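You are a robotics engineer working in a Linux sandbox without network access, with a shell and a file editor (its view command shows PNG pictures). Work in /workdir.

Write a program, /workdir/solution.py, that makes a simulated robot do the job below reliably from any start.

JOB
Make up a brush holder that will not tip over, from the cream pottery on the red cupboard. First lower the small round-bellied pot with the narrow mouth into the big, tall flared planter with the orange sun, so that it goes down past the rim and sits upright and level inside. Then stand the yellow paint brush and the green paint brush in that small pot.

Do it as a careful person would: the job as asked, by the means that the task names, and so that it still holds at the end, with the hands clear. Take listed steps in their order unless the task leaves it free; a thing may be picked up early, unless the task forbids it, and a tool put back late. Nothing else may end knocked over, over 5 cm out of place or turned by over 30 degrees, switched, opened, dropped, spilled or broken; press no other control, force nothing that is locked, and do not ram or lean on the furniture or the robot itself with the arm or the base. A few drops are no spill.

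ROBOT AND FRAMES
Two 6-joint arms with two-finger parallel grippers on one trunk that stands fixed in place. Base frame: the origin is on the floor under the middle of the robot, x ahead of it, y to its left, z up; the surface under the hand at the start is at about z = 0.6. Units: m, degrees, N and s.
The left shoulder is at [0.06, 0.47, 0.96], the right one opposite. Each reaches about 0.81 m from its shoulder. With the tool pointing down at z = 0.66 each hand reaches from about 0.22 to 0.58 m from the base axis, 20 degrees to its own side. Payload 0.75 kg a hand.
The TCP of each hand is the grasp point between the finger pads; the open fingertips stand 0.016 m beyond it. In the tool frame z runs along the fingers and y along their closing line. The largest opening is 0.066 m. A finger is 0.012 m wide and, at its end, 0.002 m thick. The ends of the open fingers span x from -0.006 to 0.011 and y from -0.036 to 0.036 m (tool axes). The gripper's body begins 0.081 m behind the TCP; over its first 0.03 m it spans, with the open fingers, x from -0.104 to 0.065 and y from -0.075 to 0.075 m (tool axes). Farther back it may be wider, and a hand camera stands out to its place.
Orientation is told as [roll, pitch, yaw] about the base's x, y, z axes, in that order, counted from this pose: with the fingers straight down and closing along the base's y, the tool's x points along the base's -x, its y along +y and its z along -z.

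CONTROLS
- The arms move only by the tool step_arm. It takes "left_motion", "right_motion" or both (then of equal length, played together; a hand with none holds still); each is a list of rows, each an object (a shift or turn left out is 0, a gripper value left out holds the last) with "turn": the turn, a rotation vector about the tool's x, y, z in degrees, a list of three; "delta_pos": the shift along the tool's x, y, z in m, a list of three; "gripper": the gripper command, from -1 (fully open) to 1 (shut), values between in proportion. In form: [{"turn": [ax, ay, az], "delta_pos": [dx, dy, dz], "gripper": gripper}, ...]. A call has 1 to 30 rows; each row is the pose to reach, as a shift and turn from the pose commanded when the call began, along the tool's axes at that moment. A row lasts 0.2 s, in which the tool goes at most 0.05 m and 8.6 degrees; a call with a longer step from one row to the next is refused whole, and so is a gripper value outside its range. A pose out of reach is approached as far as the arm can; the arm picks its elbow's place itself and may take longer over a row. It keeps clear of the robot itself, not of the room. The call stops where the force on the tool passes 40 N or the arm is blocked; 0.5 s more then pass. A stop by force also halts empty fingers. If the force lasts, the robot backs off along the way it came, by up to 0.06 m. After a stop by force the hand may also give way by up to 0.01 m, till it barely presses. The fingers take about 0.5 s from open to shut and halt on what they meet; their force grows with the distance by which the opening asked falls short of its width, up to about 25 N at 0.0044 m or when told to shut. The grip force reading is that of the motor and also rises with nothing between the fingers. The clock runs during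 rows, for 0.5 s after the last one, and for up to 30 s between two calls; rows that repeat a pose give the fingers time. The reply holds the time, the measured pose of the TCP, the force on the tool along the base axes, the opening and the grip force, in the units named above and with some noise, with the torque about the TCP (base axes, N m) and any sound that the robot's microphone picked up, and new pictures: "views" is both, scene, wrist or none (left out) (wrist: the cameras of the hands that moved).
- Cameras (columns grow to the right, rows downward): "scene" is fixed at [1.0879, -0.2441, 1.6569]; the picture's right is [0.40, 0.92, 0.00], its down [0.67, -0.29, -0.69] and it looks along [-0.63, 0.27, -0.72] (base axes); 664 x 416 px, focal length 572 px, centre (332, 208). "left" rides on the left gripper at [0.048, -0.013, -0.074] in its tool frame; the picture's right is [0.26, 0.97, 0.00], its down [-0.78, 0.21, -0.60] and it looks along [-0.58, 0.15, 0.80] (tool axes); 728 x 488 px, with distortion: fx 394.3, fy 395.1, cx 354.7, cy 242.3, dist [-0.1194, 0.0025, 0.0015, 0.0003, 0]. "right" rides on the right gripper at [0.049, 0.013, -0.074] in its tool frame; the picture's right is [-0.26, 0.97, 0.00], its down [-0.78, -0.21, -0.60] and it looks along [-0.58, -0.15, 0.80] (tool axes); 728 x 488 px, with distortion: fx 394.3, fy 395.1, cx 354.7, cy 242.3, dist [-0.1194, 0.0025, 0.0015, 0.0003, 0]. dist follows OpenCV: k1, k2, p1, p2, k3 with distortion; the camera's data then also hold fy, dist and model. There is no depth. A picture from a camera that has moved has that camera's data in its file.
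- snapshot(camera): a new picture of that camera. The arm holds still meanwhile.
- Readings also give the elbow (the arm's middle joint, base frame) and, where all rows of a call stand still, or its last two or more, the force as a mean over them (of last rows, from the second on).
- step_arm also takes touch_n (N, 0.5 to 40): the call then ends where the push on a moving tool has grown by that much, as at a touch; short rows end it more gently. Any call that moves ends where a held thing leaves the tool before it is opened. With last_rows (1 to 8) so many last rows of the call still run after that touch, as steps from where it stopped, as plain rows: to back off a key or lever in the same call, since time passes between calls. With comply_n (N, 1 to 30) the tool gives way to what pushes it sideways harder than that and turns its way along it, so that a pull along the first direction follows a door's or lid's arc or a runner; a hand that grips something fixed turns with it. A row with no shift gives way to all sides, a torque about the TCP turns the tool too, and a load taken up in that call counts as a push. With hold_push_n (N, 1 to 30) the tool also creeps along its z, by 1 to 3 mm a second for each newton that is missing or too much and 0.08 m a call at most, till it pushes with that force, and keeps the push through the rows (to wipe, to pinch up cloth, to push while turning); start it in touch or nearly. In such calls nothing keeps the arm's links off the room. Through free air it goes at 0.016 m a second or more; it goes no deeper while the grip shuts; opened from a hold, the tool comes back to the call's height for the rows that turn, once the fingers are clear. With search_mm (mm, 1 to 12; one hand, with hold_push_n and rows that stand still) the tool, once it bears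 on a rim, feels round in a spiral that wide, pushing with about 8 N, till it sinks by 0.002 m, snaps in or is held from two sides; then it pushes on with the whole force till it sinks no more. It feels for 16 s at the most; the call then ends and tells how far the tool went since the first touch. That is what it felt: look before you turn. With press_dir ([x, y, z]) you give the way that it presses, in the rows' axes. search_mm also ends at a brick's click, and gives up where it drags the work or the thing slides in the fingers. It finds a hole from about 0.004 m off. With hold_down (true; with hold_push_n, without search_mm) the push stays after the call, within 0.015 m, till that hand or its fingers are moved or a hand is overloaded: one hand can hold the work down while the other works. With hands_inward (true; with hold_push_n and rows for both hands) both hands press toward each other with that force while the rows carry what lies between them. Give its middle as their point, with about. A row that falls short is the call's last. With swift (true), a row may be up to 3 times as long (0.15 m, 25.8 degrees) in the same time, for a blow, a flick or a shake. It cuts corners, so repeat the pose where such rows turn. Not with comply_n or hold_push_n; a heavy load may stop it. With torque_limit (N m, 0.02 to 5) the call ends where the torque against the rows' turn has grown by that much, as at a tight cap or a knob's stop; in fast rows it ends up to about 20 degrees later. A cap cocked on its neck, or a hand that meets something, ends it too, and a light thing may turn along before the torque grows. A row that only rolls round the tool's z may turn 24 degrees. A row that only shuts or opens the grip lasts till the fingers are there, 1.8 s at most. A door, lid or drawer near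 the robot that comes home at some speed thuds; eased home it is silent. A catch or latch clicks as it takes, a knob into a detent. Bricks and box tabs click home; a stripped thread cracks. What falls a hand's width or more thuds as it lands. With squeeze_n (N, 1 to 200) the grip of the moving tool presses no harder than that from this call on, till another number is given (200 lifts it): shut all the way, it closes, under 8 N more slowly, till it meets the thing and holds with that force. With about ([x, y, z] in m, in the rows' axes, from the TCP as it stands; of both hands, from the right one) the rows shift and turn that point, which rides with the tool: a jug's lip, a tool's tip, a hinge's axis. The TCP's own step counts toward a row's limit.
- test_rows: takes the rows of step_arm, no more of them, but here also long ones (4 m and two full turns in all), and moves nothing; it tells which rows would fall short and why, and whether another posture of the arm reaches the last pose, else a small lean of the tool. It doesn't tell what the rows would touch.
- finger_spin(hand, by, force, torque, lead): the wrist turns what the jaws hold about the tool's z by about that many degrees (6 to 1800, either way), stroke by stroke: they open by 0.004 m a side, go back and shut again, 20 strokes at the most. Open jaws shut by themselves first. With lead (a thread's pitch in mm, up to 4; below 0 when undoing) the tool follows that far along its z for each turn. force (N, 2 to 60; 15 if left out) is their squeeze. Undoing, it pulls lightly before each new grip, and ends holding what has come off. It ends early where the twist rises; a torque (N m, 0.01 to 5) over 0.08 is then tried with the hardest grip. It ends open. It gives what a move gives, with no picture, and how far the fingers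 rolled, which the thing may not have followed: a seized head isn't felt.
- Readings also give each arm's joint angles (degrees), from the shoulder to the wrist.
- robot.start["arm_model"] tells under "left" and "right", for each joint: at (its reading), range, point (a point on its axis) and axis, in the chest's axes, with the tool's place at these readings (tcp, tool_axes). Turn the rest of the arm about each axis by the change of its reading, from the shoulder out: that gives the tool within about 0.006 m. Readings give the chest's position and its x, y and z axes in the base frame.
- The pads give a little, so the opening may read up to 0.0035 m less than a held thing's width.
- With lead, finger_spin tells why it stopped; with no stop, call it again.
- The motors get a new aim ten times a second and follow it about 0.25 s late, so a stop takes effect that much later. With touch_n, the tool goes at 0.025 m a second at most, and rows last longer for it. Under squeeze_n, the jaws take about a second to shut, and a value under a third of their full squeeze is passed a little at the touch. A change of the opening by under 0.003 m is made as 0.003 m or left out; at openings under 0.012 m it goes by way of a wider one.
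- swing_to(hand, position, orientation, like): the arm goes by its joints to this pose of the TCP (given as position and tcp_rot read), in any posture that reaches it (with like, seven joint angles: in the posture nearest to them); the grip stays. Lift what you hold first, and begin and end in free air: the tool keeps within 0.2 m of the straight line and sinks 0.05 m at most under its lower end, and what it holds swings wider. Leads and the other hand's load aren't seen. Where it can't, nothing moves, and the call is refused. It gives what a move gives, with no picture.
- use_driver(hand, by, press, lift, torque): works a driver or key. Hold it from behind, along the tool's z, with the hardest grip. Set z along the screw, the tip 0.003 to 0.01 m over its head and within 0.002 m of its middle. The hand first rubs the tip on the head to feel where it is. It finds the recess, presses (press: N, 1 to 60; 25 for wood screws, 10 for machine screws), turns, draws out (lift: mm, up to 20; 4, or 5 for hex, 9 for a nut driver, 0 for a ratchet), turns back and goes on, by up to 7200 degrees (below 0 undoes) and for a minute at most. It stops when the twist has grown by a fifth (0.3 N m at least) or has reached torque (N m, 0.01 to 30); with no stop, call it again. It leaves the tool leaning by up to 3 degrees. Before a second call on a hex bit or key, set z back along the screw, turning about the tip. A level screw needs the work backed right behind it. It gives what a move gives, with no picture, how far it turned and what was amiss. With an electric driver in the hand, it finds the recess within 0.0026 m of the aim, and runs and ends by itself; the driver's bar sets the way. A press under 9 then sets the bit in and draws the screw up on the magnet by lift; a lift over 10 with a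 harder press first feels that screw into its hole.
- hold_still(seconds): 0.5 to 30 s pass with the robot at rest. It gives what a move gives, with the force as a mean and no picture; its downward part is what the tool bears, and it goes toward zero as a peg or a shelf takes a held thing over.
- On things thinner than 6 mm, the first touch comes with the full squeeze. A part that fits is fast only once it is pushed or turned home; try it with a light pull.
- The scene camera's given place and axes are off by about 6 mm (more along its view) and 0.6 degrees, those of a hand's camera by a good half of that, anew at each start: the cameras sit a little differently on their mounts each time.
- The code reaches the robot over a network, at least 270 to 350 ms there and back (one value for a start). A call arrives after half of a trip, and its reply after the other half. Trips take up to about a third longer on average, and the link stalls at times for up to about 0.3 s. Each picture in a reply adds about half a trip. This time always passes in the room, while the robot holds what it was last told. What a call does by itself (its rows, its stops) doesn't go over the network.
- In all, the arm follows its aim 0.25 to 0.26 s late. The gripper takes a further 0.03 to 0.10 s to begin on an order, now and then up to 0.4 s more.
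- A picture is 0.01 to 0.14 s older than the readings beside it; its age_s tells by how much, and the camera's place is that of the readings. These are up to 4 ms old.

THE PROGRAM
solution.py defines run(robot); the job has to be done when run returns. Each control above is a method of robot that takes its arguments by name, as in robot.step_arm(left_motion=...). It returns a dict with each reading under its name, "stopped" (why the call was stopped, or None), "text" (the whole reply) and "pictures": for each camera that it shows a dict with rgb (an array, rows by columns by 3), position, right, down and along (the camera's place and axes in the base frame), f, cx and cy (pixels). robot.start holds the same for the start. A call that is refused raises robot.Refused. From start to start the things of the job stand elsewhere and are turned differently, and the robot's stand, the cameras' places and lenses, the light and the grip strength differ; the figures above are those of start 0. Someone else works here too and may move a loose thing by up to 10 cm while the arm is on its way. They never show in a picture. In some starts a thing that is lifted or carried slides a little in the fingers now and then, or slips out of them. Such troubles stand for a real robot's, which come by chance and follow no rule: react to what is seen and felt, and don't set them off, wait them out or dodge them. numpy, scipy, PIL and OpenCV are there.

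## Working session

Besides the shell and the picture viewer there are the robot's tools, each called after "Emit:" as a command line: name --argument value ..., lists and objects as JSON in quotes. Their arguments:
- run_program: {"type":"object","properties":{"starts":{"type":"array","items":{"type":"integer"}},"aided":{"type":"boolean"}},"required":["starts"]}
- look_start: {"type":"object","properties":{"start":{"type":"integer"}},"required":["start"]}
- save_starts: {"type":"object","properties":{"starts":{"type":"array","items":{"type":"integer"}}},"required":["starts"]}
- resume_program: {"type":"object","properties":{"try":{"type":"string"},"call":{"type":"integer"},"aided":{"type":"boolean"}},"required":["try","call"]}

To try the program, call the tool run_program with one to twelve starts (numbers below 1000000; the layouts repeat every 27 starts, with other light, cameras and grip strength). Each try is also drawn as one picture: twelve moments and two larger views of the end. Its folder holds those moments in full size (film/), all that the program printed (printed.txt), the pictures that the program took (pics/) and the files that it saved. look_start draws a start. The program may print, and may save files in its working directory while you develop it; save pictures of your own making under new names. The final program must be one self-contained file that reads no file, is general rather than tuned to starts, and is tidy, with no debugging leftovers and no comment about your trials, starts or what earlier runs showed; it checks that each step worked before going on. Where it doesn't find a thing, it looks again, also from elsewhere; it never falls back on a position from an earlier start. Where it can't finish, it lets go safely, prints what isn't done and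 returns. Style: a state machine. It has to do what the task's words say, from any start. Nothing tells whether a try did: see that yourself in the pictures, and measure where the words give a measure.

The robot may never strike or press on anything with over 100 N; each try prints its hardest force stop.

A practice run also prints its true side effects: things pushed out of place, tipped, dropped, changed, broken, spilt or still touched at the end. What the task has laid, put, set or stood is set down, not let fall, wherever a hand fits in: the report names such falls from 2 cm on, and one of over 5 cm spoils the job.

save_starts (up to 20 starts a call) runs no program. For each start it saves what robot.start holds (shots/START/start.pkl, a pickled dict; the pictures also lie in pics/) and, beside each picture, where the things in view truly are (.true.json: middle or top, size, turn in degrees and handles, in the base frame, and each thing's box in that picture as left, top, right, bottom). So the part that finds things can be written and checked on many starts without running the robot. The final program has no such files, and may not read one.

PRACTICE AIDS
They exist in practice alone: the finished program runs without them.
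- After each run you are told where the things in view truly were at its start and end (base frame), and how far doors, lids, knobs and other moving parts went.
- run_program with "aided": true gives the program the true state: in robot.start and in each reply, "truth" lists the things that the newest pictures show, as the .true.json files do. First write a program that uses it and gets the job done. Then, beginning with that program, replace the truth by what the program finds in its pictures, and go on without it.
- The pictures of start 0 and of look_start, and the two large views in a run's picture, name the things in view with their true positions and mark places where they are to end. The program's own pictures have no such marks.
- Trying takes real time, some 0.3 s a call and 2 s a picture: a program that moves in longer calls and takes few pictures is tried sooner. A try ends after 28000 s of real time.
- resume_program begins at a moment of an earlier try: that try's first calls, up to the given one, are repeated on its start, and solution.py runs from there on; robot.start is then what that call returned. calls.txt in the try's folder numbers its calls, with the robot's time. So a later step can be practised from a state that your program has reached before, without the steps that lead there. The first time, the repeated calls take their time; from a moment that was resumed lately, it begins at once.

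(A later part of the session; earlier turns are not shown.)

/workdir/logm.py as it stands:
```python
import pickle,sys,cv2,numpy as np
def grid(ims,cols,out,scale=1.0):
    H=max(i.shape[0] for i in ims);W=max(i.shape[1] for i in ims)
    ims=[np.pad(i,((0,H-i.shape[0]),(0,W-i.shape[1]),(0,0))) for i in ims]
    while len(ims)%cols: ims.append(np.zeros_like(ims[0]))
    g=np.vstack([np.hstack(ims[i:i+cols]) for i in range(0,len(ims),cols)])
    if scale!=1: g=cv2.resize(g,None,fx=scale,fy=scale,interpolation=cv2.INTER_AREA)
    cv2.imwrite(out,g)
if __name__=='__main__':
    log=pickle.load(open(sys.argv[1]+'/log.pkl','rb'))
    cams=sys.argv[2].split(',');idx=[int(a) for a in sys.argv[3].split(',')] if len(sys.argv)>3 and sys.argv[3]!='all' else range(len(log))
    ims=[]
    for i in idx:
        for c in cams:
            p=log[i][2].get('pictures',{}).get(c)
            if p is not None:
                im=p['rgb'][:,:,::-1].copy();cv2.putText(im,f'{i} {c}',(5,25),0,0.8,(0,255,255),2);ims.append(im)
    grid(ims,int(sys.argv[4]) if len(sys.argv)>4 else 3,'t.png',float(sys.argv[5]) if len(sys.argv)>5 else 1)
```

```bash
cd /workdir; cat src/g_plan.py
```

```text
# ---------------------------------------------------------------- choice of hand, grip and place

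POT_OPEN, POT_LOOSE, BRUSH_OPEN = 0.034, 0.018, 0.032
POT_LEAN = 19 * DEG                # how the pot's wall leans in at the rim
TIP_CORNERS = np.array([[0.0076, 0, 0.0175], [-0.0021, 0, 0.0168]])
EDGE_OF_REACH = 0.575              # level distance from the shoulder at which the top is hard to reach
RELAY_COST = 2.5
SLIDES = (0.022, 0.036)            # how far the planter may be slid to make room
ASTRAY = 0.042                     # from farther off its place than this, it is slid back

# `relay` is where the thing is to rest on the top if it cannot go straight to its goal.
Plan = namedtuple("Plan", "hand thing grip spin relay cost push", defaults=[False])


def spun(angle):
    return Pose(np.zeros(3), axis_rot(2, angle))


def backed(poses, distance):
    return poses.shifted(-distance * poses.axis)


def is_pottery(thing):
    return isinstance(thing, Vessel)


def lies_flat(thing):
    return not is_pottery(thing) and thing.inside is None


def lies_tipped(thing):
    return is_pottery(thing) and thing.on_top and is_tipped(thing.pose)


def is_wedged(world, thing):
    return is_pottery(thing) and thing.inside and tilt(world.where(thing)) > 20 * DEG


def opening(thing):
    if is_pottery(thing):
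        return POT_LOOSE if thing.inside else POT_OPEN
    return BRUSH_OPEN


def grips(thing):
    """Tool poses in the thing's frame with their costs, and whether each will do for the last step."""
    if is_pottery(thing):
        widest = 49 if lies_tipped(thing) else 28
        pitch, side = grid(np.arange(-widest, widest + 1, 7) * DEG, [0, np.pi])
        lean = POT_LEAN if thing.name == "pot" else -10 * DEG
        R = axis_rot(1, np.pi - lean) @ axis_rot(2, side + np.pi / 2) @ axis_rot(1, pitch)
        depth = 0.003 - 0.007 * ramp(np.abs(pitch), 28 * DEG, 49 * DEG)      # a slanted finger would ride on the rim
        p = np.c_[thing.radii[-1] - WALL / 2 + depth * np.sin(lean), 0 * depth, thing.height - depth]
        return Pose(p, R), (pitch / (25 * DEG)) ** 2, np.abs(pitch) < 30 * DEG
    station, pitch, flip = grid([0.03, 0.055, 0.08, 0.105, 0.122, 0.14], np.arange(-35, 36, 10) * DEG, [0, np.pi])
    R = axis_rot(1, np.pi / 2 + pitch) @ axis_rot(2, flip + np.pi)
    depth = (TIP_CORNERS @ np.swapaxes(R, 1, 2))[..., 0]
    overlap = 2 * Brush.RADIUS if thing.inside else Brush.RADIUS
    along = (depth.max(1) - overlap - 0.003 * R[:, 0, 0]) / R[:, 0, 2]
    held = np.stack([np.full_like(along, 0.003), 0 * along, along], -1)
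    poses = Pose(station[:, None] * UP - (R @ held[..., None])[..., 0], R)
    costs = ((station - 0.118) / 0.07) ** 2 + (pitch / (38 * DEG)) ** 4 + 0.2 * (flip > 0)
    return poses, costs, (station > 0.1) & (flip == 0)


def spins(thing, step=10):
    """Turns about the thing's own axis that leave it as it is, and what they cost."""
    if is_pottery(thing):
        angles = np.arange(0, 360, step) * DEG
        return angles, 0 * angles
    if thing.inside and step <= 10:
        angles = np.arange(-105, 106, 15) * DEG
        return angles, (angles / (70 * DEG)) ** 2
    angles = np.array([0, -10, 10, -19, 19, -27, 27, -30, 30, -34, 34] if step <= 10 else [0, -12, 12]) * DEG
    return angles, (angles / (16 * DEG)) ** 2 + (angles / (28 * DEG)) ** 10


def resting(thing, pose):
    """The pose of a thing at rest, with a brush's spin set to zero."""
    return pose if is_pottery(thing) else pointing(pose.p, pose.axis)


def hover(thing, tools):
    """Where the open hand waits above a grip."""
    return tools.shifted(way_up(tools)) if lies_flat(thing) else backed(tools, 0.055)


def way_up(tools):
    """The shift that takes the hand off the top: straight up or, close to the beam, out from under it."""
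    return 0.055 * UP + ramp(tools.p[..., :1], BEAM_FRONT + 0.08, BEAM_FRONT + 0.04) * [0.04, 0, -0.027]


def lift_stages(world, thing):
    """Tool poses that take a held thing up and clear; a brush at the edge of reach is drawn in on the way."""
    hand, pose, tool = thing.hand, world.where(thing), world.tool(thing.hand)
    low = min(pose.p, pose.p + thing.height * pose.axis, key=lambda end: end[2])
    if world.beyond_lost(low) < 0.02:
        return [tool.shifted((TOP + Brush.LENGTH + 0.03 - low[2]) * UP)]
    for vessel in world.vessels():
        if vessel.on_top and length((low - world.where(vessel).p)[:2]) < vessel.radius:
            return [tool.shifted(max(TOP + vessel.height + 0.022 - low[2], 0.01) * UP)]
    rise, inward = 0.75 * way_up(tool), (SHOULDER[hand] - tool.p) * [1, 1, 0]
    if length(inward) > EDGE_OF_REACH and not is_pottery(thing):
        eased = tool.shifted(0.25 * rise)
        drawn = Pose(tool.p + rise + 0.04 * unit(inward), rot(8 * DEG * np.cross(unit(inward), UP)) @ tool.R)
        way = eased.toward(drawn, np.array([0.5, 1]))
        if np.isfinite(Space(world, hand).cost([(way, 0.008, (thing, world.local(thing)), ())], 0.006)).all():
            return [eased, drawn]
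    return [tool.shifted(rise)]


def top_stages(thing, tools):
    touch = (thing, "top")
    return [(tools, opening(thing), None, touch), (hover(thing, tools), opening(thing), None, ()),
            (tools.shifted(0.55 * way_up(tools)), 0.008, None, touch)]


def goal_vessel(world, thing):
    return world.things["planter" if is_pottery(thing) else "pot"]


def goal_poses(world, thing):
    """Poses in which the thing may be let go at the end, and what they cost."""
    vessel = goal_vessel(world, thing)
    floor = world.where(vessel).p + FLOOR * UP
    if is_pottery(thing):          # a pot that has sagged in the fingers may touch down a little askew
        lean, toward, spin = grid(np.array([0, 3, 6] if thing.hand else [0]) * DEG, np.arange(0, 360, 45) * DEG,
                                  spins(thing)[0])
        R, keep = rot(lean[:, None] * heading(toward)) @ axis_rot(2, spin), (lean > 0) | (toward == 0)
        middle = floor + (POT_MIDDLE + thing.radii[0] * np.sin(lean))[:, None] * UP
        return Pose(middle - POT_MIDDLE * R[..., 2], R)[keep], lean[keep] / (2 * DEG)
    toward, lean, aside, spin = grid(np.arange(0, 360, 15) * DEG, np.array([12, 22, 30]) * DEG, [0, -0.012, 0.012],
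                                     np.arange(-120, 121, 30) * DEG)
    ahead = np.sqrt((vessel.mouth - 0.011) ** 2 - aside ** 2) - (vessel.height - FLOOR) * np.tan(lean)
    foot = ahead[:, None] * heading(toward) + aside[:, None] * heading(toward + np.pi / 2) + 0.004 * UP
    poses = Pose(floor + foot, axis_rot(2, toward) @ axis_rot(1, lean) @ axis_rot(2, spin + np.pi))
    costs = 0.3 * ((lean - 19 * DEG) / (12 * DEG)) ** 2 + 0.15 * (aside != 0)
    if any(isinstance(t, Brush) and t.inside for t in world.things.values()):
        return poses, costs
    keep = aside == 0              # the first brush had better lean away from where the hands come from
    return poses[keep], (costs + 1.5 * ramp(np.abs(spin), 90 * DEG, 20 * DEG))[keep]


def goal_rise(world, thing, poses):
    """The shift from goal poses to where the thing waits over the vessel's middle, clear of the planter."""
    return (world.where(goal_vessel(world, thing)).p - poses.p) * [1, 1, 0] + 0.125 * UP


def goal_costs(space, thing, poses, grip):
    """Cost of each goal pose with each grip, as grips by poses. Plans keep a margin that a held thing may use up."""
    spare = 0.003 * (thing.hand is not None)
    tools, rise = poses[None] @ grip[:, None], goal_rise(space.world, thing, poses)
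    if is_pottery(thing):
        return space.cost([(tools, POT_LOOSE, None, ()), (tools.shifted(rise), 0.006, None, ()),
                           (backed(tools, 0.03), POT_LOOSE, None, ())], least=-0.001 - spare)
    costs = space.cost([(tools, BRUSH_OPEN, None, ()), (tools.shifted(rise), 0.008, None, ()),
                        (tools.shifted(0.2 * rise), 0.008, None, ()), (tools.shifted(0.45 * rise), 0.008, None, ()),
                        (backed(tools, 0.06), BRUSH_OPEN, None, ())], least=0.002 - spare)
    shaft = np.concatenate([poses.shifted(k * rise).apply(thing.spheres()[0]) for k in np.arange(0, 0.9, 0.06)], 1)
    for other, into in space.things:
        if not is_pottery(other):
            costs += 2 * ramp(other.gap(shaft @ into.R.T + into.p).min(1) - Brush.RADIUS, 0.008, -0.004)
    return costs


def footprint(thing, poses):
    if is_pottery(thing):
        return poses.apply(np.vstack([thing.rings[5, ::4], [0, 0, 0]]))
    return poses.apply(np.array([(0, y, s) for s in np.arange(0, 0.181, 0.02) for y in (-0.012, 0.012)]))


def room_on_top(world, thing, poses):
    """How far the thing, standing in each of these poses, is from the top's edges and the other things."""
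    points = footprint(thing, poses)
    room = world.inset(points).min(1)
    for other in world.things.values():
        if other.known and other.on_top and other is not thing:
            if is_pottery(other):
                gap = length((points - world.middle(other))[..., :2]) - other.radius
            else:
                gap = other.gap(world.where(other).inv().apply(points * [1, 1, 0] + TOP * UP))
            room = np.minimum(room, gap.min(1))
    return room


def free_spots(world, thing):
    """Poses on the bare top in which the thing can be set down for another grip, and what they cost."""
    spots, here = top_points(0.025).reshape(-1, 3), world.middle(thing)
    spots = spots[(world.inset(spots) > 0.03) & (length((spots - here)[:, :2]) < 0.45)]
    if is_pottery(thing):
        poses, margin = Pose(spots, np.eye(3)), 0.012
    else:
        i, angle = grid(np.arange(len(spots)), np.arange(0, 360, 30) * DEG)
        poses, margin = lying(spots[i], angle), 0.008
    points, room = footprint(thing, poses), room_on_top(world, thing, poses)
    covered_by_it = (length((points - here)[..., :2]) < 0.06) & thing.on_top
    keep = (room > margin) & (world.is_bare(points) | covered_by_it).all(1)
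    return poses[keep], ramp(room[keep], margin + 0.025, margin)


def top_costs(space, thing, poses, grip, step=10):
    """Cost of each grip with each spin for a thing that rests in these poses, as poses by grips by spins."""
    angles, costs = spins(thing, step)
    tools = poses[:, None, None] @ spun(angles)[None, None] @ grip[None, :, None]
    return space.cost(top_stages(thing, tools), -0.001 if thing.inside else 0.002) + costs


def pick_costs(world, thing, hand, avoid=()):
    """Cost of taking the thing where it is, as grips by spins. `avoid` lists (hand, tool pose) that failed."""
    grip, grip_costs, _ = grips(thing)
    here = resting(thing, world.where(thing))
    costs = top_costs(Space(world, hand, other_arm=False), thing, here[None], grip)[0] + grip_costs[:, None]
    tools = here @ spun(spins(thing)[0])[None] @ grip[:, None]
    for tried in (pose for tried_hand, pose in avoid if tried_hand == hand):
        costs += 2 * ramp(length(tools.p - tried.p) / 0.04 + length(tools.R - tried.R).sum(-1) / 1.5, 1, 0)
    return costs


def finish_costs(world, thing, hand):
    """Cost of bringing the thing to its goal with each grip."""
    grip, _, final = grips(thing)
    goals, extra = goal_poses(world, thing)
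    costs = np.full(len(final), np.inf)
    costs[final] = (goal_costs(Space(world, hand, thing, other_arm=False), thing, goals, grip[final]) + extra).min(1)
    return costs


def choose_plan(world, thing, avoid=(), misfits=()):
    """The cheapest way to get a thing to its goal, if need be by setting it down on the way.

    `misfits` lists the pushes that were made and the plans whose grip turned out not to suit the goal.
    """
    (grip, grip_costs, _), angles = grips(thing), spins(thing)[0]
    picks = {hand: pick_costs(world, thing, hand, avoid) for hand in HANDS}
    finish = {hand: finish_costs(world, thing, hand) for hand in HANDS}
    for plan in misfits:
        finish[plan.hand] += 2 * (length(grip.R - plan.grip.R).sum(-1) < 0.01)
    plans = []
    for hand in HANDS:
        total = picks[hand] + finish[hand][:, None]
        g, s = np.unravel_index(total.argmin(), total.shape)
        plans.append(Plan(hand, thing, grip[g], angles[s], None, total[g, s]))
    if min(plan.cost for plan in plans) > RELAY_COST + 1:
        spots, spot_costs = free_spots(world, thing)
        spaces = {hand: Space(world, hand, without=thing, other_arm=False) for hand in HANDS}
        onward = np.full(len(spot_costs), np.inf)
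        for hand in HANDS:
            good = cheapest(finish[hand] + grip_costs, 6)
            costs = top_costs(spaces[hand], thing, spots, grip[good], 20).min(2) + (finish[hand] + grip_costs)[good]
            onward = np.minimum(onward, costs.min(1, initial=np.inf))
        near = cheapest(onward + spot_costs, 400)
        for hand in HANDS:
            good = cheapest(picks[hand].min(1), 24)
            total = top_costs(spaces[hand], thing, spots[near], grip[good], 20).min(2) + picks[hand].min(1)[good] \
                + (onward + spot_costs)[near, None] + RELAY_COST
            if total.size:
                i, g = np.unravel_index(total.argmin(), total.shape)
                plans.append(Plan(hand, thing, grip[good[g]], angles[picks[hand][good[g]].argmin()],
                                  spots[near[i]], total[i, g]))
    if lies_tipped(thing) or is_wedged(world, thing):
        plans.append(choose_push(world, 3 * sum(plan.push for plan in misfits)))
    return best_plan(plans)


def hardship(world, things):
    """How hard it is to pick up the things and to bring the first to its goal, with the best hand for each."""
    costs = [min(pick_costs(world, thing, hand).min() for hand in HANDS) for thing in things]
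    costs.append(min((finish_costs(world, things[0], hand) + grips(things[0])[1]).min() for hand in HANDS))
    return np.minimum(costs, 15).sum()


def choose_slide(world, things, moved):
    """A plan that slides the planter a little, if that makes the things much easier or brings it back in place."""
    planter = world.things["planter"]
    (grip, grip_costs, _), angles, here = grips(planter), spins(planter)[0], world.where(planter)
    ways, distances = grid(np.arange(0, 360, 30) * DEG, SLIDES)
    shifts = distances[:, None] * heading(ways)
    spots = here.shifted(shifts)
    leading = spots.p[:, None] + planter.radii[0] * heading(ways[:, None] + np.linspace(-1, 1, 9))
    extra = 40 * distances + 3 * (1 - world.is_bare(leading).mean(1))
    leeway = max(SLIDES[-1] + 0.002, length(moved) - 0.03)
    extra[(room_on_top(world, planter, spots) < 0) | (length(shifts + moved) > leeway)] = np.inf
    offsets = angles - ways[:, None]
    extra = (extra[:, None] + 8 * np.sin(offsets) ** 2 + (np.cos(offsets) < 0))[:, None] + grip_costs[:, None]
    load = [planter] + world.contents(planter)
    best = Plan(None, planter, None, None, None, np.inf if length(moved) > ASTRAY else hardship(world, things) - 1)
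    starts = {hand: top_costs(Space(world, hand, other_arm=False), planter, here[None], grip)[0] for hand in HANDS}
    for i in np.flatnonzero(np.isfinite(extra).any((1, 2))):
        poses = [t.pose for t in load]
        for thing in load:
            thing.pose = thing.pose.shifted(shifts[i])
        after = hardship(world, things)
        for hand in HANDS:
            there = top_costs(Space(world, hand, other_arm=False), planter, spots[i][None], grip)[0]
            costs = after + extra[i] + (starts[hand] + there) / 2
            g, s = np.unravel_index(costs.argmin(), costs.shape)
            if costs[g, s] < best.cost:
                best = Plan(hand, planter, grip[g], angles[s], spots[i], costs[g, s])
        for thing, pose in zip(load, poses):
            thing.pose = pose
    return best if best.hand else None


def righting_stroke(world, pot):
    """For a pot on its side: the way of a push on the top of its rim, and where the pot then stands.

    The fingers rise faster than the rim, so that their friction lifts it instead of holding it down.
    """
    pose = world.where(pot)
    ahead = heading(bearing(pose.axis))
    if pot.inside:
        rim = max(pose.apply(pot.rings[-1]), key=lambda point: point[2])
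        way = rim + np.array([[0.029, -0.012], [0.010, -0.004], [-0.030, 0.014]]) @ [ahead, UP]
        return way, world.where(pot.inside).shifted(FLOOR * UP)
    pivot = pose.apply(np.array([[0.03, 0, 0]]))[0] * [1, 1, 0] + TOP * UP
    angles = np.array([tilt(pose), 52 * DEG, 26 * DEG]) - 39 * DEG
    rim = 0.103 * np.c_[np.sin(angles), np.cos(angles)]
    way = pivot + (rim + [[0.026, -0.009], [0.008, 0.003], [0.006, 0.004]]) @ [ahead, UP]
    return way, Pose(pivot - 0.03 * ahead, np.eye(3))


def choose_push(world, handicap):
    """A plan that tips the fallen pot back onto its base with the fingertips, or None."""
    pot, pose = world.things["pot"], world.where(world.things["pot"])
    way, upright = righting_stroke(world, pot)
    pitch, roll, flip = grid(np.arange(-27, 37, 9) * DEG, np.arange(-24, 25, 8) * DEG, [0, np.pi])
    R = axis_rot(2, bearing(pose.axis)) @ axis_rot(1, np.pi + pitch) @ axis_rot(0, roll) @ axis_rot(2, flip)
    tools, plans = Pose(way[0], R), []
    if pot.inside:                 # fingers that lean over the pot press it down and drag the planter along
        extra = ((pitch - np.where(flip, 17, 9) * DEG) / (16 * DEG)) ** 2 + (roll / (32 * DEG)) ** 2
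    else:
        room = room_on_top(world, pot, upright[None])[0]
        if world.inset(upright.p) < 0.035 or room < -0.028:
            return None
        extra = ((pitch - 9 * DEG) / (24 * DEG)) ** 2 + (roll / (16 * DEG)) ** 2
        extra += 10 * ramp(room, -0.008, -0.028) + 6 * (1 - world.is_bare(footprint(pot, upright)).mean())
    for hand in HANDS:
        costs = handicap + extra + Space(world, hand, other_arm=False).cost(top_stages(pot, tools))
        costs += Space(world, hand, pot, other_arm=False).cost([(Pose(p, R), opening(pot), None, ()) for p in way])
        plans += [Plan(hand, pot, pose.inv() @ tools[i], 0, upright, costs[i], True) for i in cheapest(costs, 1)]
    return best_plan(plans)


def best_plan(plans):
    return min((plan for plan in plans if plan and np.isfinite(plan.cost)), key=lambda plan: plan.cost, default=None)


def cheapest(costs, count):
    order = np.argsort(costs)[:count]
    return order[np.isfinite(costs[order])]


def choose_view(world, hand, targets, steep=False, avoid=()):
    """A posture from which the hand's camera sees the target points, not from the places in `avoid`, or None."""
    random, count = world.random, 4000
    space, centre = Space(world, hand), targets.mean(0)
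    size = length(targets - centre).max()
    slant = np.sqrt(random.uniform(0, 1, count)) * (30 if steep else 50) * DEG
    R = axis_rot(2, random.uniform(-np.pi, np.pi, count)) @ axis_rot(1, np.pi - slant) \
        @ axis_rot(2, random.uniform(-np.pi, np.pi, count))
    distance = random.uniform(0.16, 0.34, count) + size
    cameras = Pose(centre - distance[:, None] * R[..., 2], R @ axis_rot(0, -10 * DEG))
    q = inverse(hand, cameras @ world.mounts[hand].inv())
    keep = np.flatnonzero(space.slack(q).min(1) > 4 * DEG)[:500]
    keep = keep[space.clearance(q[keep], FULL_OPEN) > 0.04]
    costs = slant[keep] / 0.5 + distance[keep] / 0.25 + length((q[keep] - world.joints(hand)) * REACH) / 0.35
    for eye in avoid:
        costs += 3 * ramp(length(cameras.p[keep] - eye), 0.12, 0.03)
    best = [(cost + 4 * world.hidden(targets, cameras.p[i]).mean(), i)
            for cost, i in sorted(zip(costs, keep))[:40]]
    return q[min(best)[1]] if best else None


def choose_park(world, hand, eye):
    """A posture over the beam that leaves the top to the other arm and to the scene camera at `eye`."""
    side, space = 1 if hand == "left" else -1, Space(world, hand)
    waist, shoulder, elbow = grid(np.arange(-90, 91, 15) * DEG, np.array([-60, -45, -30]) * DEG,
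                                  np.array([25, 40, 55]) * DEG)
    q = np.stack([waist, shoulder, elbow, 0 * waist, np.minimum(80 * DEG - shoulder - elbow, 100 * DEG), 0 * waist], -1)
    points, radii = arm_spheres(hand, q, FULL_OPEN)
    costs = length((q - world.joints(hand)) * REACH) - 4 * np.minimum((side * points[..., 1]).min(1), 0.3)
    for thing in world.things.values():
        if thing.known:
            ray = unit(world.where(thing).p - eye)
            miss = length(np.cross(points - eye, ray)) - radii
            costs += (0.3 if thing.name in ("bowl", "cup") else 1) * ramp(miss.min(1), 0.06, 0)
    costs[space.clearance(q, FULL_OPEN) < 0.04] = np.inf
    return [q[i] for i in cheapest(costs, 4)]
```

```bash
cd /workdir; cat t_wedge.py; cat lib.py; ls runs/064_start103 | head -20; grep -v "^  *v[0-9]" runs/064_start103/trace.txt | head -150 | cut -c1-170
```

```text
from lib import *
w,v,im=state(sys.argv[1],int(sys.argv[2]))
pot=w.things['pot'];print(show(w,pot),show(w,w.things['planter']))
way,up=righting_stroke(w,pot);print(1e3*way)
t0=time.time();p=choose_push(w,0);print(p and (p.hand,p.cost),time.time()-t0)
if p:
    T=w.where(pot)@p.grip;print(T.p,T.R)
p=choose_plan(w,pot);print(p and (p.hand,p.cost,p.push))
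"""dev helpers: load the sources as one module, truth, overlays"""
import glob,pickle,json,sys,time
import numpy as np,cv2
np.set_printoptions(suppress=True,linewidth=200,precision=3)
exec(compile(''.join(open(f).read() for f in sorted(glob.glob('/workdir/src/[a-y]_*.py'))),'/workdir/all.py','exec'))
open('/workdir/all.py','w').write(''.join(open(f).read() for f in sorted(glob.glob('/workdir/src/[a-y]_*.py'))))
from logm import grid as montage
NAMES={'pot':'sun pinch pot','planter':'sun planter','bowl':'sun bowl','cup':'doodled cup'}
def truth(s):
    out={};br=[]
    for s2 in [s]+list(range(s%27,208,27)):
      for c in('scene','left','right'):
        try: th=json.load(open(f'/workdir/shots/{s2}/pics/000_{c}.true.json'))['things']
        except FileNotFoundError: continue
        for t in th:
            for n,k in NAMES.items():
                if t['name']==k and n not in out: out[n]=np.array(t.get('centre',t.get('top')))
            if t['name']=='paint brush' and not any(length(np.array(t['centre'])-b[0])<.01 for b in br): br.append((np.array(t['centre']),np.radians(t['yaw'])))
            if t['name']=='key bunch':
                n=heading(np.radians(t['yaw']+70));out['back']=(n,n@np.array(t['centre'])+.283);out['keys']=np.array(t['centre'])
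    br.sort(key=lambda b:b[0]@out['back'][0] if 'back' in out else b[0][0]+b[0][1])
    for n,b in zip(('yellow','green'),br): out[n]=b
    return out
def overlay(world,view,rgb):
    im=(255*(rgb[:,:,::-1]/255.)**.75).astype('u1').copy()
    things=[t for t in world.things.values() if t.known]
    if view.camera!='scene': things.append(world.fingers[view.camera])
    for thing,f,u,ok,scale,J in world.gather(view,things,world.x):
        for p,o in zip(u,ok):
            if o: cv2.circle(im,(int(round(p[0]*8)),int(round(p[1]*8))),8 if len(u)>2 else 20,(255,255,0) if thing.name in('pot','yellow') else (255,0,255) if thing.name=='green' else (0,255,0),-1 if len(u)>2 else 1,cv2.LINE_AA,3)
    return im
def errors(world,T):
    o={}
    for n,t in world.things.items():
        if n not in T: continue
        if not t.known: o[n]=None;continue
        P=world.where(t)
        if isinstance(t,Vessel): o[n]=np.round(1e3*(P.p-T[n])[:2]).astype(int).tolist()
        else: o[n]=np.round(np.r_[1e3*(P.p+.09*P.axis-T[n][0])[:2],(np.degrees(np.arctan2(P.axis[1],P.axis[0])-T[n][1])+180)%360-180]).astype(int).tolist()
    return o
_RUNS={}
def load_run(r):
    if r not in _RUNS:
        d=glob.glob(f'/workdir/runs/{r}')[0];_RUNS.clear();_RUNS[r]=(pickle.load(open(d+'/log.pkl','rb')),pickle.load(open(d+'/states.pkl','rb')))
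    return _RUNS[r]
def state(r,n):
    """world before observe n, its view, rgb"""
    L,S=load_run(r);s=S[n];w=World();w.x,w.P,w.back,w.bare=s['x'].copy(),s['P'].copy(),s['back'],s['bare'].copy()
    w.readings={h:Reading(q,Pose(p,R),wd,a) for h,(q,p,R,wd,a) in s['readings'].items()};w.mounts={h:Pose(*m) for h,m in s['mounts'].items()}
    for k,(p,R,h,i) in s['things'].items():t=w.things[k];t.pose,t.hand,t.inside=Pose(p,R),h,i and w.things[i]
    w.back_seen=()
    return (w,)+view_of(r,n,w)
def view_of(r,n,w):
    L,S=load_run(r);s=S[n];p=dict(L[s['call']][2]['pictures'][s['camera']]);p['rgb']=cv2.imdecode(p['rgb'],1)
    return View(s['camera'],p,{h:Reading(q,Pose(pp,R),wd,a) for h,(q,pp,R,wd,a) in s['readings'].items()}),p['rgb']
def show(w,t):
    if not t.known:return t.name[:3]+'?'
    P=w.where(t);c=P.p if is_pottery(t) else P.p+.09*P.axis
    return t.name[:3]+('*' if t.hand else '@' if t.inside else '')+str(np.round(1e3*c).astype(int).tolist()).replace(' ','')+'t%.0f'%np.degrees(tilt(P))+('' if is_pottery(t) else 'y%.0f'%np.degrees(np.arctan2(P.axis[1],P.axis[0])))
def crop(w,v,im,thing,size=.11,px=300):
    c=w.camera(v).inv().apply(w.where(thing,v).p[None]+.09*UP);u=v.pixels(c)[0];k=px/(2*size*v.f[0]/c[0,2])
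    return cv2.warpAffine(im,np.array([[k,0,px/2-k*u[0]],[0,k,px/2-k*u[1]]]),(px,px),flags=cv2.INTER_CUBIC)
calls.txt
film
film.png
log.pkl
pics
printed.txt
solution.py
states.pkl
trace.txt
v000.jpg
v001.jpg
v002.jpg
v003.jpg
v004.jpg
v005.jpg
v006.jpg
v007.jpg
v008.jpg
v009.jpg
v010.jpg
survey  t=0 w 66.1 66.1
     TRUE br[403,-59,604]t0y-34 br[569,162,604]t0y132 pla[330,241,657]t0y-53 pot[413,121,641]t0y-53
    c3 l legs1 err [ 2.2  0.6 -5.4] 0.1deg q [-32 -29  25   4  82   5] F [ 9.7 -4.2  4.3] w66.1 
    c4 r legs1 err [ 0.1 -1.2 -1.9] 0.6deg q [ 27 -30  25   4  87  -3] F [8.3 6.8 5.1] w66.1 
     TRUE br[403,-59,604]t0y-34 br[569,162,604]t0y132 pla[330,241,657]t0y-53 pot[413,121,641]t0y-53
decide  t=11 w 66.1 66.1
look_again pot t=11 w 66.1 66.1
    c6 l legs1 err [-4.3  0.9 -6.8] 0.9deg q [-32  38  15 -55  35 -47] F [-11.    6.2   7.1] w66.1 
     TRUE br[403,-59,604]t0y-34 br[569,162,604]t0y132 pla[330,241,657]t0y-53 pot[413,121,641]t0y-53
decide pot t=19 w 66.1 66.1
  plan left pot g0 spin10 cost2.9 None
approach pot t=19 w 66.1 66.1
    c8 l legs2 err [-2.5 -2.1 -0.4] 0.3deg q [-52  45   1  32  36  13] F [-8.2 13.6  5.8] w33.8 
     TRUE br[403,-59,604]t0y-34 br[569,162,604]t0y132 pla[330,241,657]t0y-53 pot[413,121,641]t0y-53
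    c10 l legs1 err [-0.3  0.2 -0.6] 0.5deg q [-51  45  -1  30  37  16] F [-12.1  13.6   5.4] w33.8 
grasp pot t=30 w 33.8 66.1
    c11 l legs1 err [ 0.4  0.2 -0.8] 0.3deg q [-49  54  -6  32  33  15] F [-10.4  10.4   8.1] w33.8 
     TRUE br[403,-59,604]t0y-34 br[569,162,604]t0y132 pla[330,241,657]t0y-53 pot[413,121,641]t0y-53
lift pot t=36 w 6.5 66.1
    c14 l legs1 err [-0.8  3.7 -7.3] 1.1deg q [-49  49  -4  30  37  18] F [  8.7  -9.7 -13.1] w6.1 
     TRUE br[403,-59,604]t0y-34 br[569,162,604]t0y132 pla[330,241,657]t0y-53 pot[418,126,672]t5y-52
carry pot t=39 w 6.1 66.1
    c16 l legs3 err [ 3.2 -1.9 -0.4] 0.7deg q [-44  19  29  17  49 -45] F [  9.6  -9.3 -11.2] w6.1 
     TRUE br[403,-59,604]t0y-34 br[569,162,604]t0y132 pla[330,241,657]t0y-53 pot[334,241,772]t1y27
    c18 l legs1 err [-1.6  0.5  0.3] 0.3deg q [-43  19  28  16  51 -43] F [-10.8   8.6  -1.5] w6.1 
lower pot t=49 w 6.1 66.1
    c19 l legs1 err [-1.5 -1.3 -0.3] 0.3deg q [-49  47 -12  20 104 -41] F [-12.6  15.2   0.8] w6.1 
  INJECTED miss [-0.5 -3.3  0. ] [36.5 21.4  0. ] 0
SETBACK injected miss
recover pot t=56 w 0.0 66.1
     TRUE br[403,-59,604]t0y-34 br[569,162,604]t0y132 pla[329,241,656]t0y-51 pot[329,245,655]t75y13
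decide pot t=58 w 33.8 66.1
search pot t=58 w 33.8 66.1
    c24 l legs1 err [-2.6  2.2  4.9] 1.0deg q [-32 -31  24   4  84   5] F [ 7.4 -7.3  9.6] w33.8 
     TRUE br[403,-59,604]t0y-34 br[569,162,604]t0y132 pot[329,245,655]t75y13
decide pot t=62 w 33.8 66.1
inspect pot t=62 w 33.8 66.1
    c26 l legs2 err [1.3 0.9 2.5] 0.7deg q [ -31   -1   41  -27   34 -100] F [ 1.5 -1.2  6.7] w66.1 
     TRUE br[403,-59,604]t0y-34 br[569,162,604]t0y132 pla[329,241,656]t0y-51 pot[329,245,655]t75y13
    c28 l legs1 err [-1.6  0.9 -0.7] 0.4deg q [-47   1  40  -5  39 -61] F [-7.7  9.8 -1.2] w66.1 
     TRUE br[403,-59,604]t0y-34 br[569,162,604]t0y132 pla[329,241,656]t0y-51 pot[329,245,655]t75y13
    c30 l legs1 err [-0.6  2.4  1. ] 0.2deg q [-31 -30  39   4  69   6] F [ 1.4 -3.  -8.3] w66.1 
    c31 r legs1 err [ -3.2  -0.9 -12.9] 1.0deg q [ 61  34 -17  42  35  98] F [ -6.  -12.8   0.6] w66.1 
     TRUE br[403,-59,604]t0y-34 br[569,162,604]t0y132 pla[329,241,656]t0y-51 pot[329,245,655]t75y13
decide pot t=86 w 66.1 66.1
search pot t=86 w 66.1 66.1
    c33 r legs1 err [ 0.4  0.7 -2. ] 0.5deg q [ 28 -31  25   4  86  -1] F [8.9 5.9 4.6] w66.1 
     TRUE br[403,-59,604]t0y-34 br[569,162,604]t0y132 pla[329,241,656]t0y-51 pot[329,245,655]t75y13
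     TRUE br[403,-59,604]t0y-34 br[569,162,604]t0y132 pla[329,241,656]t0y-51 pot[329,245,655]t75y13
     TRUE br[403,-59,604]t0y-34 br[569,162,604]t0y132 pla[329,241,656]t0y-51 pot[329,245,655]t75y13
    c37 l legs1 err [-0.5 -1.6 -1. ] 0.3deg q [-35  -2  45 -27  30 -80] F [3.5 0.  5.4] w66.1 
     TRUE br[403,-59,604]t0y-34 br[569,162,604]t0y132 pla[329,241,656]t0y-51 pot[329,245,655]t75y13
decide pot t=103 w 66.1 66.1
inspect pot t=103 w 66.1 66.1
    c39 l legs1 err [-2.  -0.9  0.4] 0.5deg q [-28  -1  40 -31  41 -68] F [-11.6   4.2  -0.5] w66.1 
     TRUE br[403,-59,604]t0y-34 br[569,162,604]t0y132 pla[329,241,656]t0y-51 pot[329,245,655]t75y13
    c41 l legs1 err [ 0.5  0.6 -1.2] 0.8deg q [ -32  -11   25  -14   58 -119] F [ 0.   0.8 -9.5] w66.1 
     TRUE br[403,-59,604]t0y-34 br[569,162,604]t0y132 pla[329,241,656]t0y-51 pot[329,245,655]t75y13
    c43 l legs2 err [-0.9 -2.3  0.5] 0.4deg q [-32 -30  39   4  69   4] F [ 7.5 -6.7  1.8] w66.1 
    c44 r legs1 err [-1.  -3.5  2. ] 0.4deg q [ 64  37 -19  33  30 105] F [ -7.5 -16.8   1.4] w66.1 
     TRUE br[403,-59,604]t0y-34 br[569,162,604]t0y132 pla[329,241,656]t0y-51 pot[329,245,655]t75y13
decide pot t=123 w 66.1 66.1
search pot t=123 w 66.1 66.1
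    c46 r legs1 err [ 0.4 -0.  -1. ] 0.2deg q [ 28 -30  24   4  87  -2] F [9.1 7.1 4.4] w66.1 
     TRUE br[403,-59,604]t0y-34 br[569,162,604]t0y132 pla[329,241,656]t0y-51 pot[329,245,655]t75y13
     TRUE br[403,-59,604]t0y-34 br[569,162,604]t0y132 pla[329,241,656]t0y-51 pot[329,245,655]t75y13
     TRUE br[403,-59,604]t0y-34 br[569,162,604]t0y132 pla[329,241,656]t0y-51 pot[329,245,655]t75y13
    c50 l legs1 err [ 1.8  1.5 -0.7] 0.4deg q [-34  10  26 -17  57 -48] F [-10.3   8.5   1.5] w66.1 
     TRUE br[403,-59,604]t0y-34 br[569,162,604]t0y132 pla[329,241,656]t0y-51 pot[329,245,655]t75y13
decide pot t=138 w 66.1 66.1
inspect pot t=138 w 66.1 66.1
    c52 l legs1 err [ 0.4 -0.7 -1.4] 0.3deg q [-37   7  27 -15  54 -64] F [13.4 -7.7 -2. ] w66.1 
     TRUE br[403,-59,604]t0y-34 br[569,162,604]t0y132 pla[329,241,656]t0y-51 pot[329,245,655]t75y13
    c54 l legs1 err [0.9 1.8 0.8] 0.5deg q [ -30    7   30  -10   41 -163] F [-0.9 -1.   6.5] w66.1 
     TRUE br[403,-59,604]t0y-34 br[569,162,604]t0y132 pla[329,241,656]t0y-51 pot[329,245,655]t75y13
    c56 l legs2 err [-1.4  0.4  2.4] 0.3deg q [-32 -30  39   4  69   4] F [ 8.7 -7.5  2.5] w66.1 
    c57 r legs1 err [ 3.8 -1.8  0.9] 0.3deg q [ 61  34 -24  28  38 131] F [ -9.1 -17.5  -1.3] w66.1 
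     TRUE br[403,-59,604]t0y-34 br[569,162,604]t0y132 pla[329,241,656]t0y-51 pot[329,245,655]t75y13
decide pot t=162 w 66.1 66.1
search pot t=162 w 66.1 66.1
    c59 r legs1 err [1.1 1.7 2.7] 0.4deg q [ 28 -30  23   4  88  -2] F [9.1 6.4 4.6] w66.1 
     TRUE br[403,-59,604]t0y-34 br[569,162,604]t0y132 pla[329,241,656]t0y-51 pot[329,245,655]t75y13
decide pot t=168 w 66.1 66.1
inspect pot t=168 w 66.1 66.1
    c61 l legs2 err [ 0.2  0.1 -0.4] 0.3deg q [-28  -6  46 -35  32 -90] F [ 1.3 -0.2  6.2] w66.1 
     TRUE br[403,-59,604]t0y-34 br[569,162,604]t0y132 pla[329,241,656]t0y-51 pot[329,245,655]t75y13
    c63 l legs1 err [-1.4  0.5  0.5] 0.4deg q [ -37  -15   28   -5   53 -142] F [  0.8   0.9 -10.1] w66.1 
     TRUE br[403,-59,604]t0y-34 br[569,162,604]t0y132 pla[329,241,656]t0y-51 pot[329,245,655]t75y13
    c65 l legs2 err [-0.3  0.   0.1] 0.4deg q [-32 -30  39   5  69   4] F [ 8.1 -8.4  5.3] w66.1 
    c66 r legs1 err [ 0.5  0.3 -3.2] 0.3deg q [ 61  40 -26  32  36 119] F [ -6.5 -13.    1.4] w66.1 
     TRUE br[403,-59,604]t0y-34 br[569,162,604]t0y132 pla[329,241,656]t0y-51 pot[329,245,655]t75y13
decide pot t=193 w 66.1 66.1
search pot t=193 w 66.1 66.1
    c68 r legs1 err [-1.1  3.1 -3.4] 0.2deg q [ 29 -30  24   4  87  -1] F [8.3 6.3 5.4] w66.1 
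     TRUE br[403,-59,604]t0y-34 br[569,162,604]t0y132 pla[329,241,656]t0y-51 pot[329,245,655]t75y13
     TRUE br[403,-59,604]t0y-34 br[569,162,604]t0y132 pla[329,241,656]t0y-51 pot[329,245,655]t75y13
     TRUE br[403,-59,604]t0y-34 br[569,162,604]t0y132 pla[329,241,656]t0y-51 pot[329,245,655]t75y13
    c72 l legs1 err [ 0.4 -2.6  0.4] 0.3deg q [-56  -3  46  44  33 112] F [ 0.5 -2.7  6.9] w66.1 
     TRUE br[403,-59,604]t0y-34 br[569,162,604]t0y132 pla[329,241,656]t0y-51 pot[329,245,655]t75y13
    c74 l legs1 err [-1.   4.5 -2.9] 0.7deg q [-42  50  -6  39  18 139] F [-11.8  10.7   7.1] w66.1 
     TRUE br[403,-59,604]t0y-34 br[569,162,604]t0y132 pla[329,241,656]t0y-51 pot[329,245,655]t75y13
    c76 l legs2 err [ 1.3 -4.  -1. ] 0.6deg q [-32 -30  24   4  83   4] F [ 8.1 -6.3  6. ] w66.1 
    c77 r legs1 err [ 0.7 -2.1  5.9] 0.4deg q [40 19 15 48 34 72] F [-8.9 -9.2  3. ] w66.1 
     TRUE br[403,-59,604]t0y-34 br[569,162,604]t0y132 pla[329,241,656]t0y-51 pot[329,245,655]t75y13
decide pot t=229 w 66.1 66.1
inspect pot t=229 w 66.1 66.1
    c79 r legs1 err [ 1.1 -1.8 -0.8] 0.5deg q [ 27 -30  39   4  73  -2] F [8.8 6.7 2.7] w66.1 
    c80 l legs2 err [ 0.7 -0.8  2.9] 0.4deg q [-28  -9  45 -32  37 -85] F [ 1.  -1.3  6.9] w66.1 
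     TRUE br[403,-59,604]t0y-34 br[569,162,604]t0y132 pla[329,241,656]t0y-51 pot[329,245,655]t75y13
    c82 l legs1 err [ 0.1 -0.6  3.3] 0.5deg q [-36 -21  31 -17  60 -90] F [ 1.6  0.2 -9.3] w66.1 
     TRUE br[403,-59,604]t0y-34 br[569,162,604]t0y132 pla[329,241,656]t0y-51 pot[329,245,655]t75y13
    c84 l legs1 err [ 1.5  1.  -2.8] 0.4deg q [-31 -30  40   4  68   6] F [ 9.4 -8.   3.5] w66.1 
    c85 r legs1 err [-3.3  0.9 -4.7] 0.4deg q [ 65  50 -27  32  22 115] F [ -8.3 -17.1   4.6] w66.1 
     TRUE br[403,-59,604]t0y-34 br[569,162,604]t0y132 pla[329,241,656]t0y-51 pot[329,245,655]t75y13
decide pot t=254 w 66.1 66.1
search pot t=254 w 66.1 66.1
    c87 r legs1 err [ 4.1 -1.9  0.9] 0.2deg q [ 27 -30  23   4  88  -3] F [9.5 5.9 6. ] w66.1 
     TRUE br[403,-59,604]t0y-34 br[569,162,604]t0y132 pla[329,241,656]t0y-51 pot[329,245,655]t75y13
     TRUE br[403,-59,604]t0y-34 br[569,162,604]t0y132 pla[329,241,656]t0y-51 pot[329,245,655]t75y13
     TRUE br[403,-59,604]t0y-34 br[569,162,604]t0y132 pla[329,241,656]t0y-51 pot[329,245,655]t75y13
    c91 l legs1 err [-2.4 -2.   0.6] 0.6deg q [-33  15  25 -17  59 -25] F [-11.3   8.2   2.4] w66.1 
     TRUE br[403,-59,604]t0y-34 br[569,162,604]t0y132 pla[329,241,656]t0y-51 pot[329,245,655]t75y13
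decide pot t=270 w 66.1 66.1
inspect pot t=270 w 66.1 66.1
    c93 l legs1 err [-0.6  0.3  0.1] 0.7deg q [-40  16  12  -4  78  -9] F [-10.8  10.   -2.3] w66.1 
     TRUE br[403,-59,604]t0y-34 br[569,162,604]t0y132 pla[329,241,656]t0y-51 pot[329,245,655]t75y13
    c95 l legs1 err [-2.9 -0.3 -2.2] 0.4deg q [-35  10  -2  -9 101 -10] F [-2.8  0.9 -9.4] w66.1 
     TRUE br[403,-59,604]t0y-34 br[569,162,604]t0y132 pla[329,241,656]t0y-51 pot[329,245,655]t75y13
    c97 l legs1 err [ 2.  -0.4  2.5] 0.2deg q [-32 -29  23   4  85   5] F [ 8.4 -7.1  9.5] w66.1 
    c98 r legs1 err [-3.1 -1.8  1.6] 0.1deg q [ 58  29 -12  48  35  94] F [ -8.6 -15.4   0.6] w66.1 
     TRUE br[403,-59,604]t0y-34 br[569,162,604]t0y132 pla[329,241,656]t0y-51 pot[329,245,655]t75y13
decide pot t=287 w 66.1 66.1
search pot t=287 w 66.1 66.1
    c100 r legs1 err [-3.1 -0.8  3.9] 0.3deg q [ 28 -31  23   4  89  -2] F [8.4 6.  4.8] w66.1 
     TRUE br[403,-59,604]t0y-34 br[569,162,604]t0y132 pot[329,245,655]t75y13
     TRUE br[403,-59,604]t0y-34 br[569,162,604]t0y132 pot[329,245,655]t75y13
     TRUE br[403,-59,604]t0y-34 br[569,162,604]t0y132 pot[329,245,655]t75y13
    c104 l legs2 err [ 0.5 -0.5  1.7] 0.1deg q [-31   9  34 -25  46 -48] F [ 1.6 -1.4  6.9] w66.1 
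     TRUE br[403,-59,604]t0y-34 br[569,162,604]t0y132 pla[329,241,656]t0y-51 pot[329,245,655]t75y13
    c106 l legs1 err [2.6 0.3 1.7] 0.8deg q [ -38   49   -8   -8   18 -122] F [-10.9   9.    5.8] w66.1 
     TRUE br[403,-59,604]t0y-34 br[569,162,604]t0y132 pla[329,241,656]t0y-51 pot[329,245,655]t75y13
    c108 l legs2 err [1.5 2.  0.1] 1.0deg q [-32 -30  24   5  84   5] F [ 8.7 -6.9  6.4] w66.1 
    c109 r legs1 err [ 4.5  0.8 -0.9] 0.5deg q [37 49 -8 50 43 52] F [-11.6  -9.7   6.1] w66.1 
     TRUE br[403,-59,604]t0y-34 br[569,162,604]t0y132 pla[329,241,656]t0y-51 pot[329,245,655]t75y13
    c111 r legs1 err [ 0.1  1.9 -4.8] 0.6deg q [ 28 -30  24   3  87  -2] F [9.2 6.7 5. ] w66.1 
    c112 l legs2 err [-5.5  2.3 -2.8] 0.8deg q [-38  24  34  46  20  94] F [-0.7  1.4  2.2] w66.1 
     TRUE br[403,-59,604]t0y-34 br[569,162,604]t0y132 pla[329,241,656]t0y-51 pot[329,245,655]t75y13
    c114 l legs1 err [ 4.4 -4.3 -0.8] 1.2deg q [-61  36   3  15  62  55] F [-7.5 14.6  2.7] w66.1 
     TRUE br[403,-59,604]t0y-34 br[569,162,604]t0y132 pla[329,241,656]t0y-51 pot[329,245,655]t75y13
decide pot t=335 w 66.1 66.1
```

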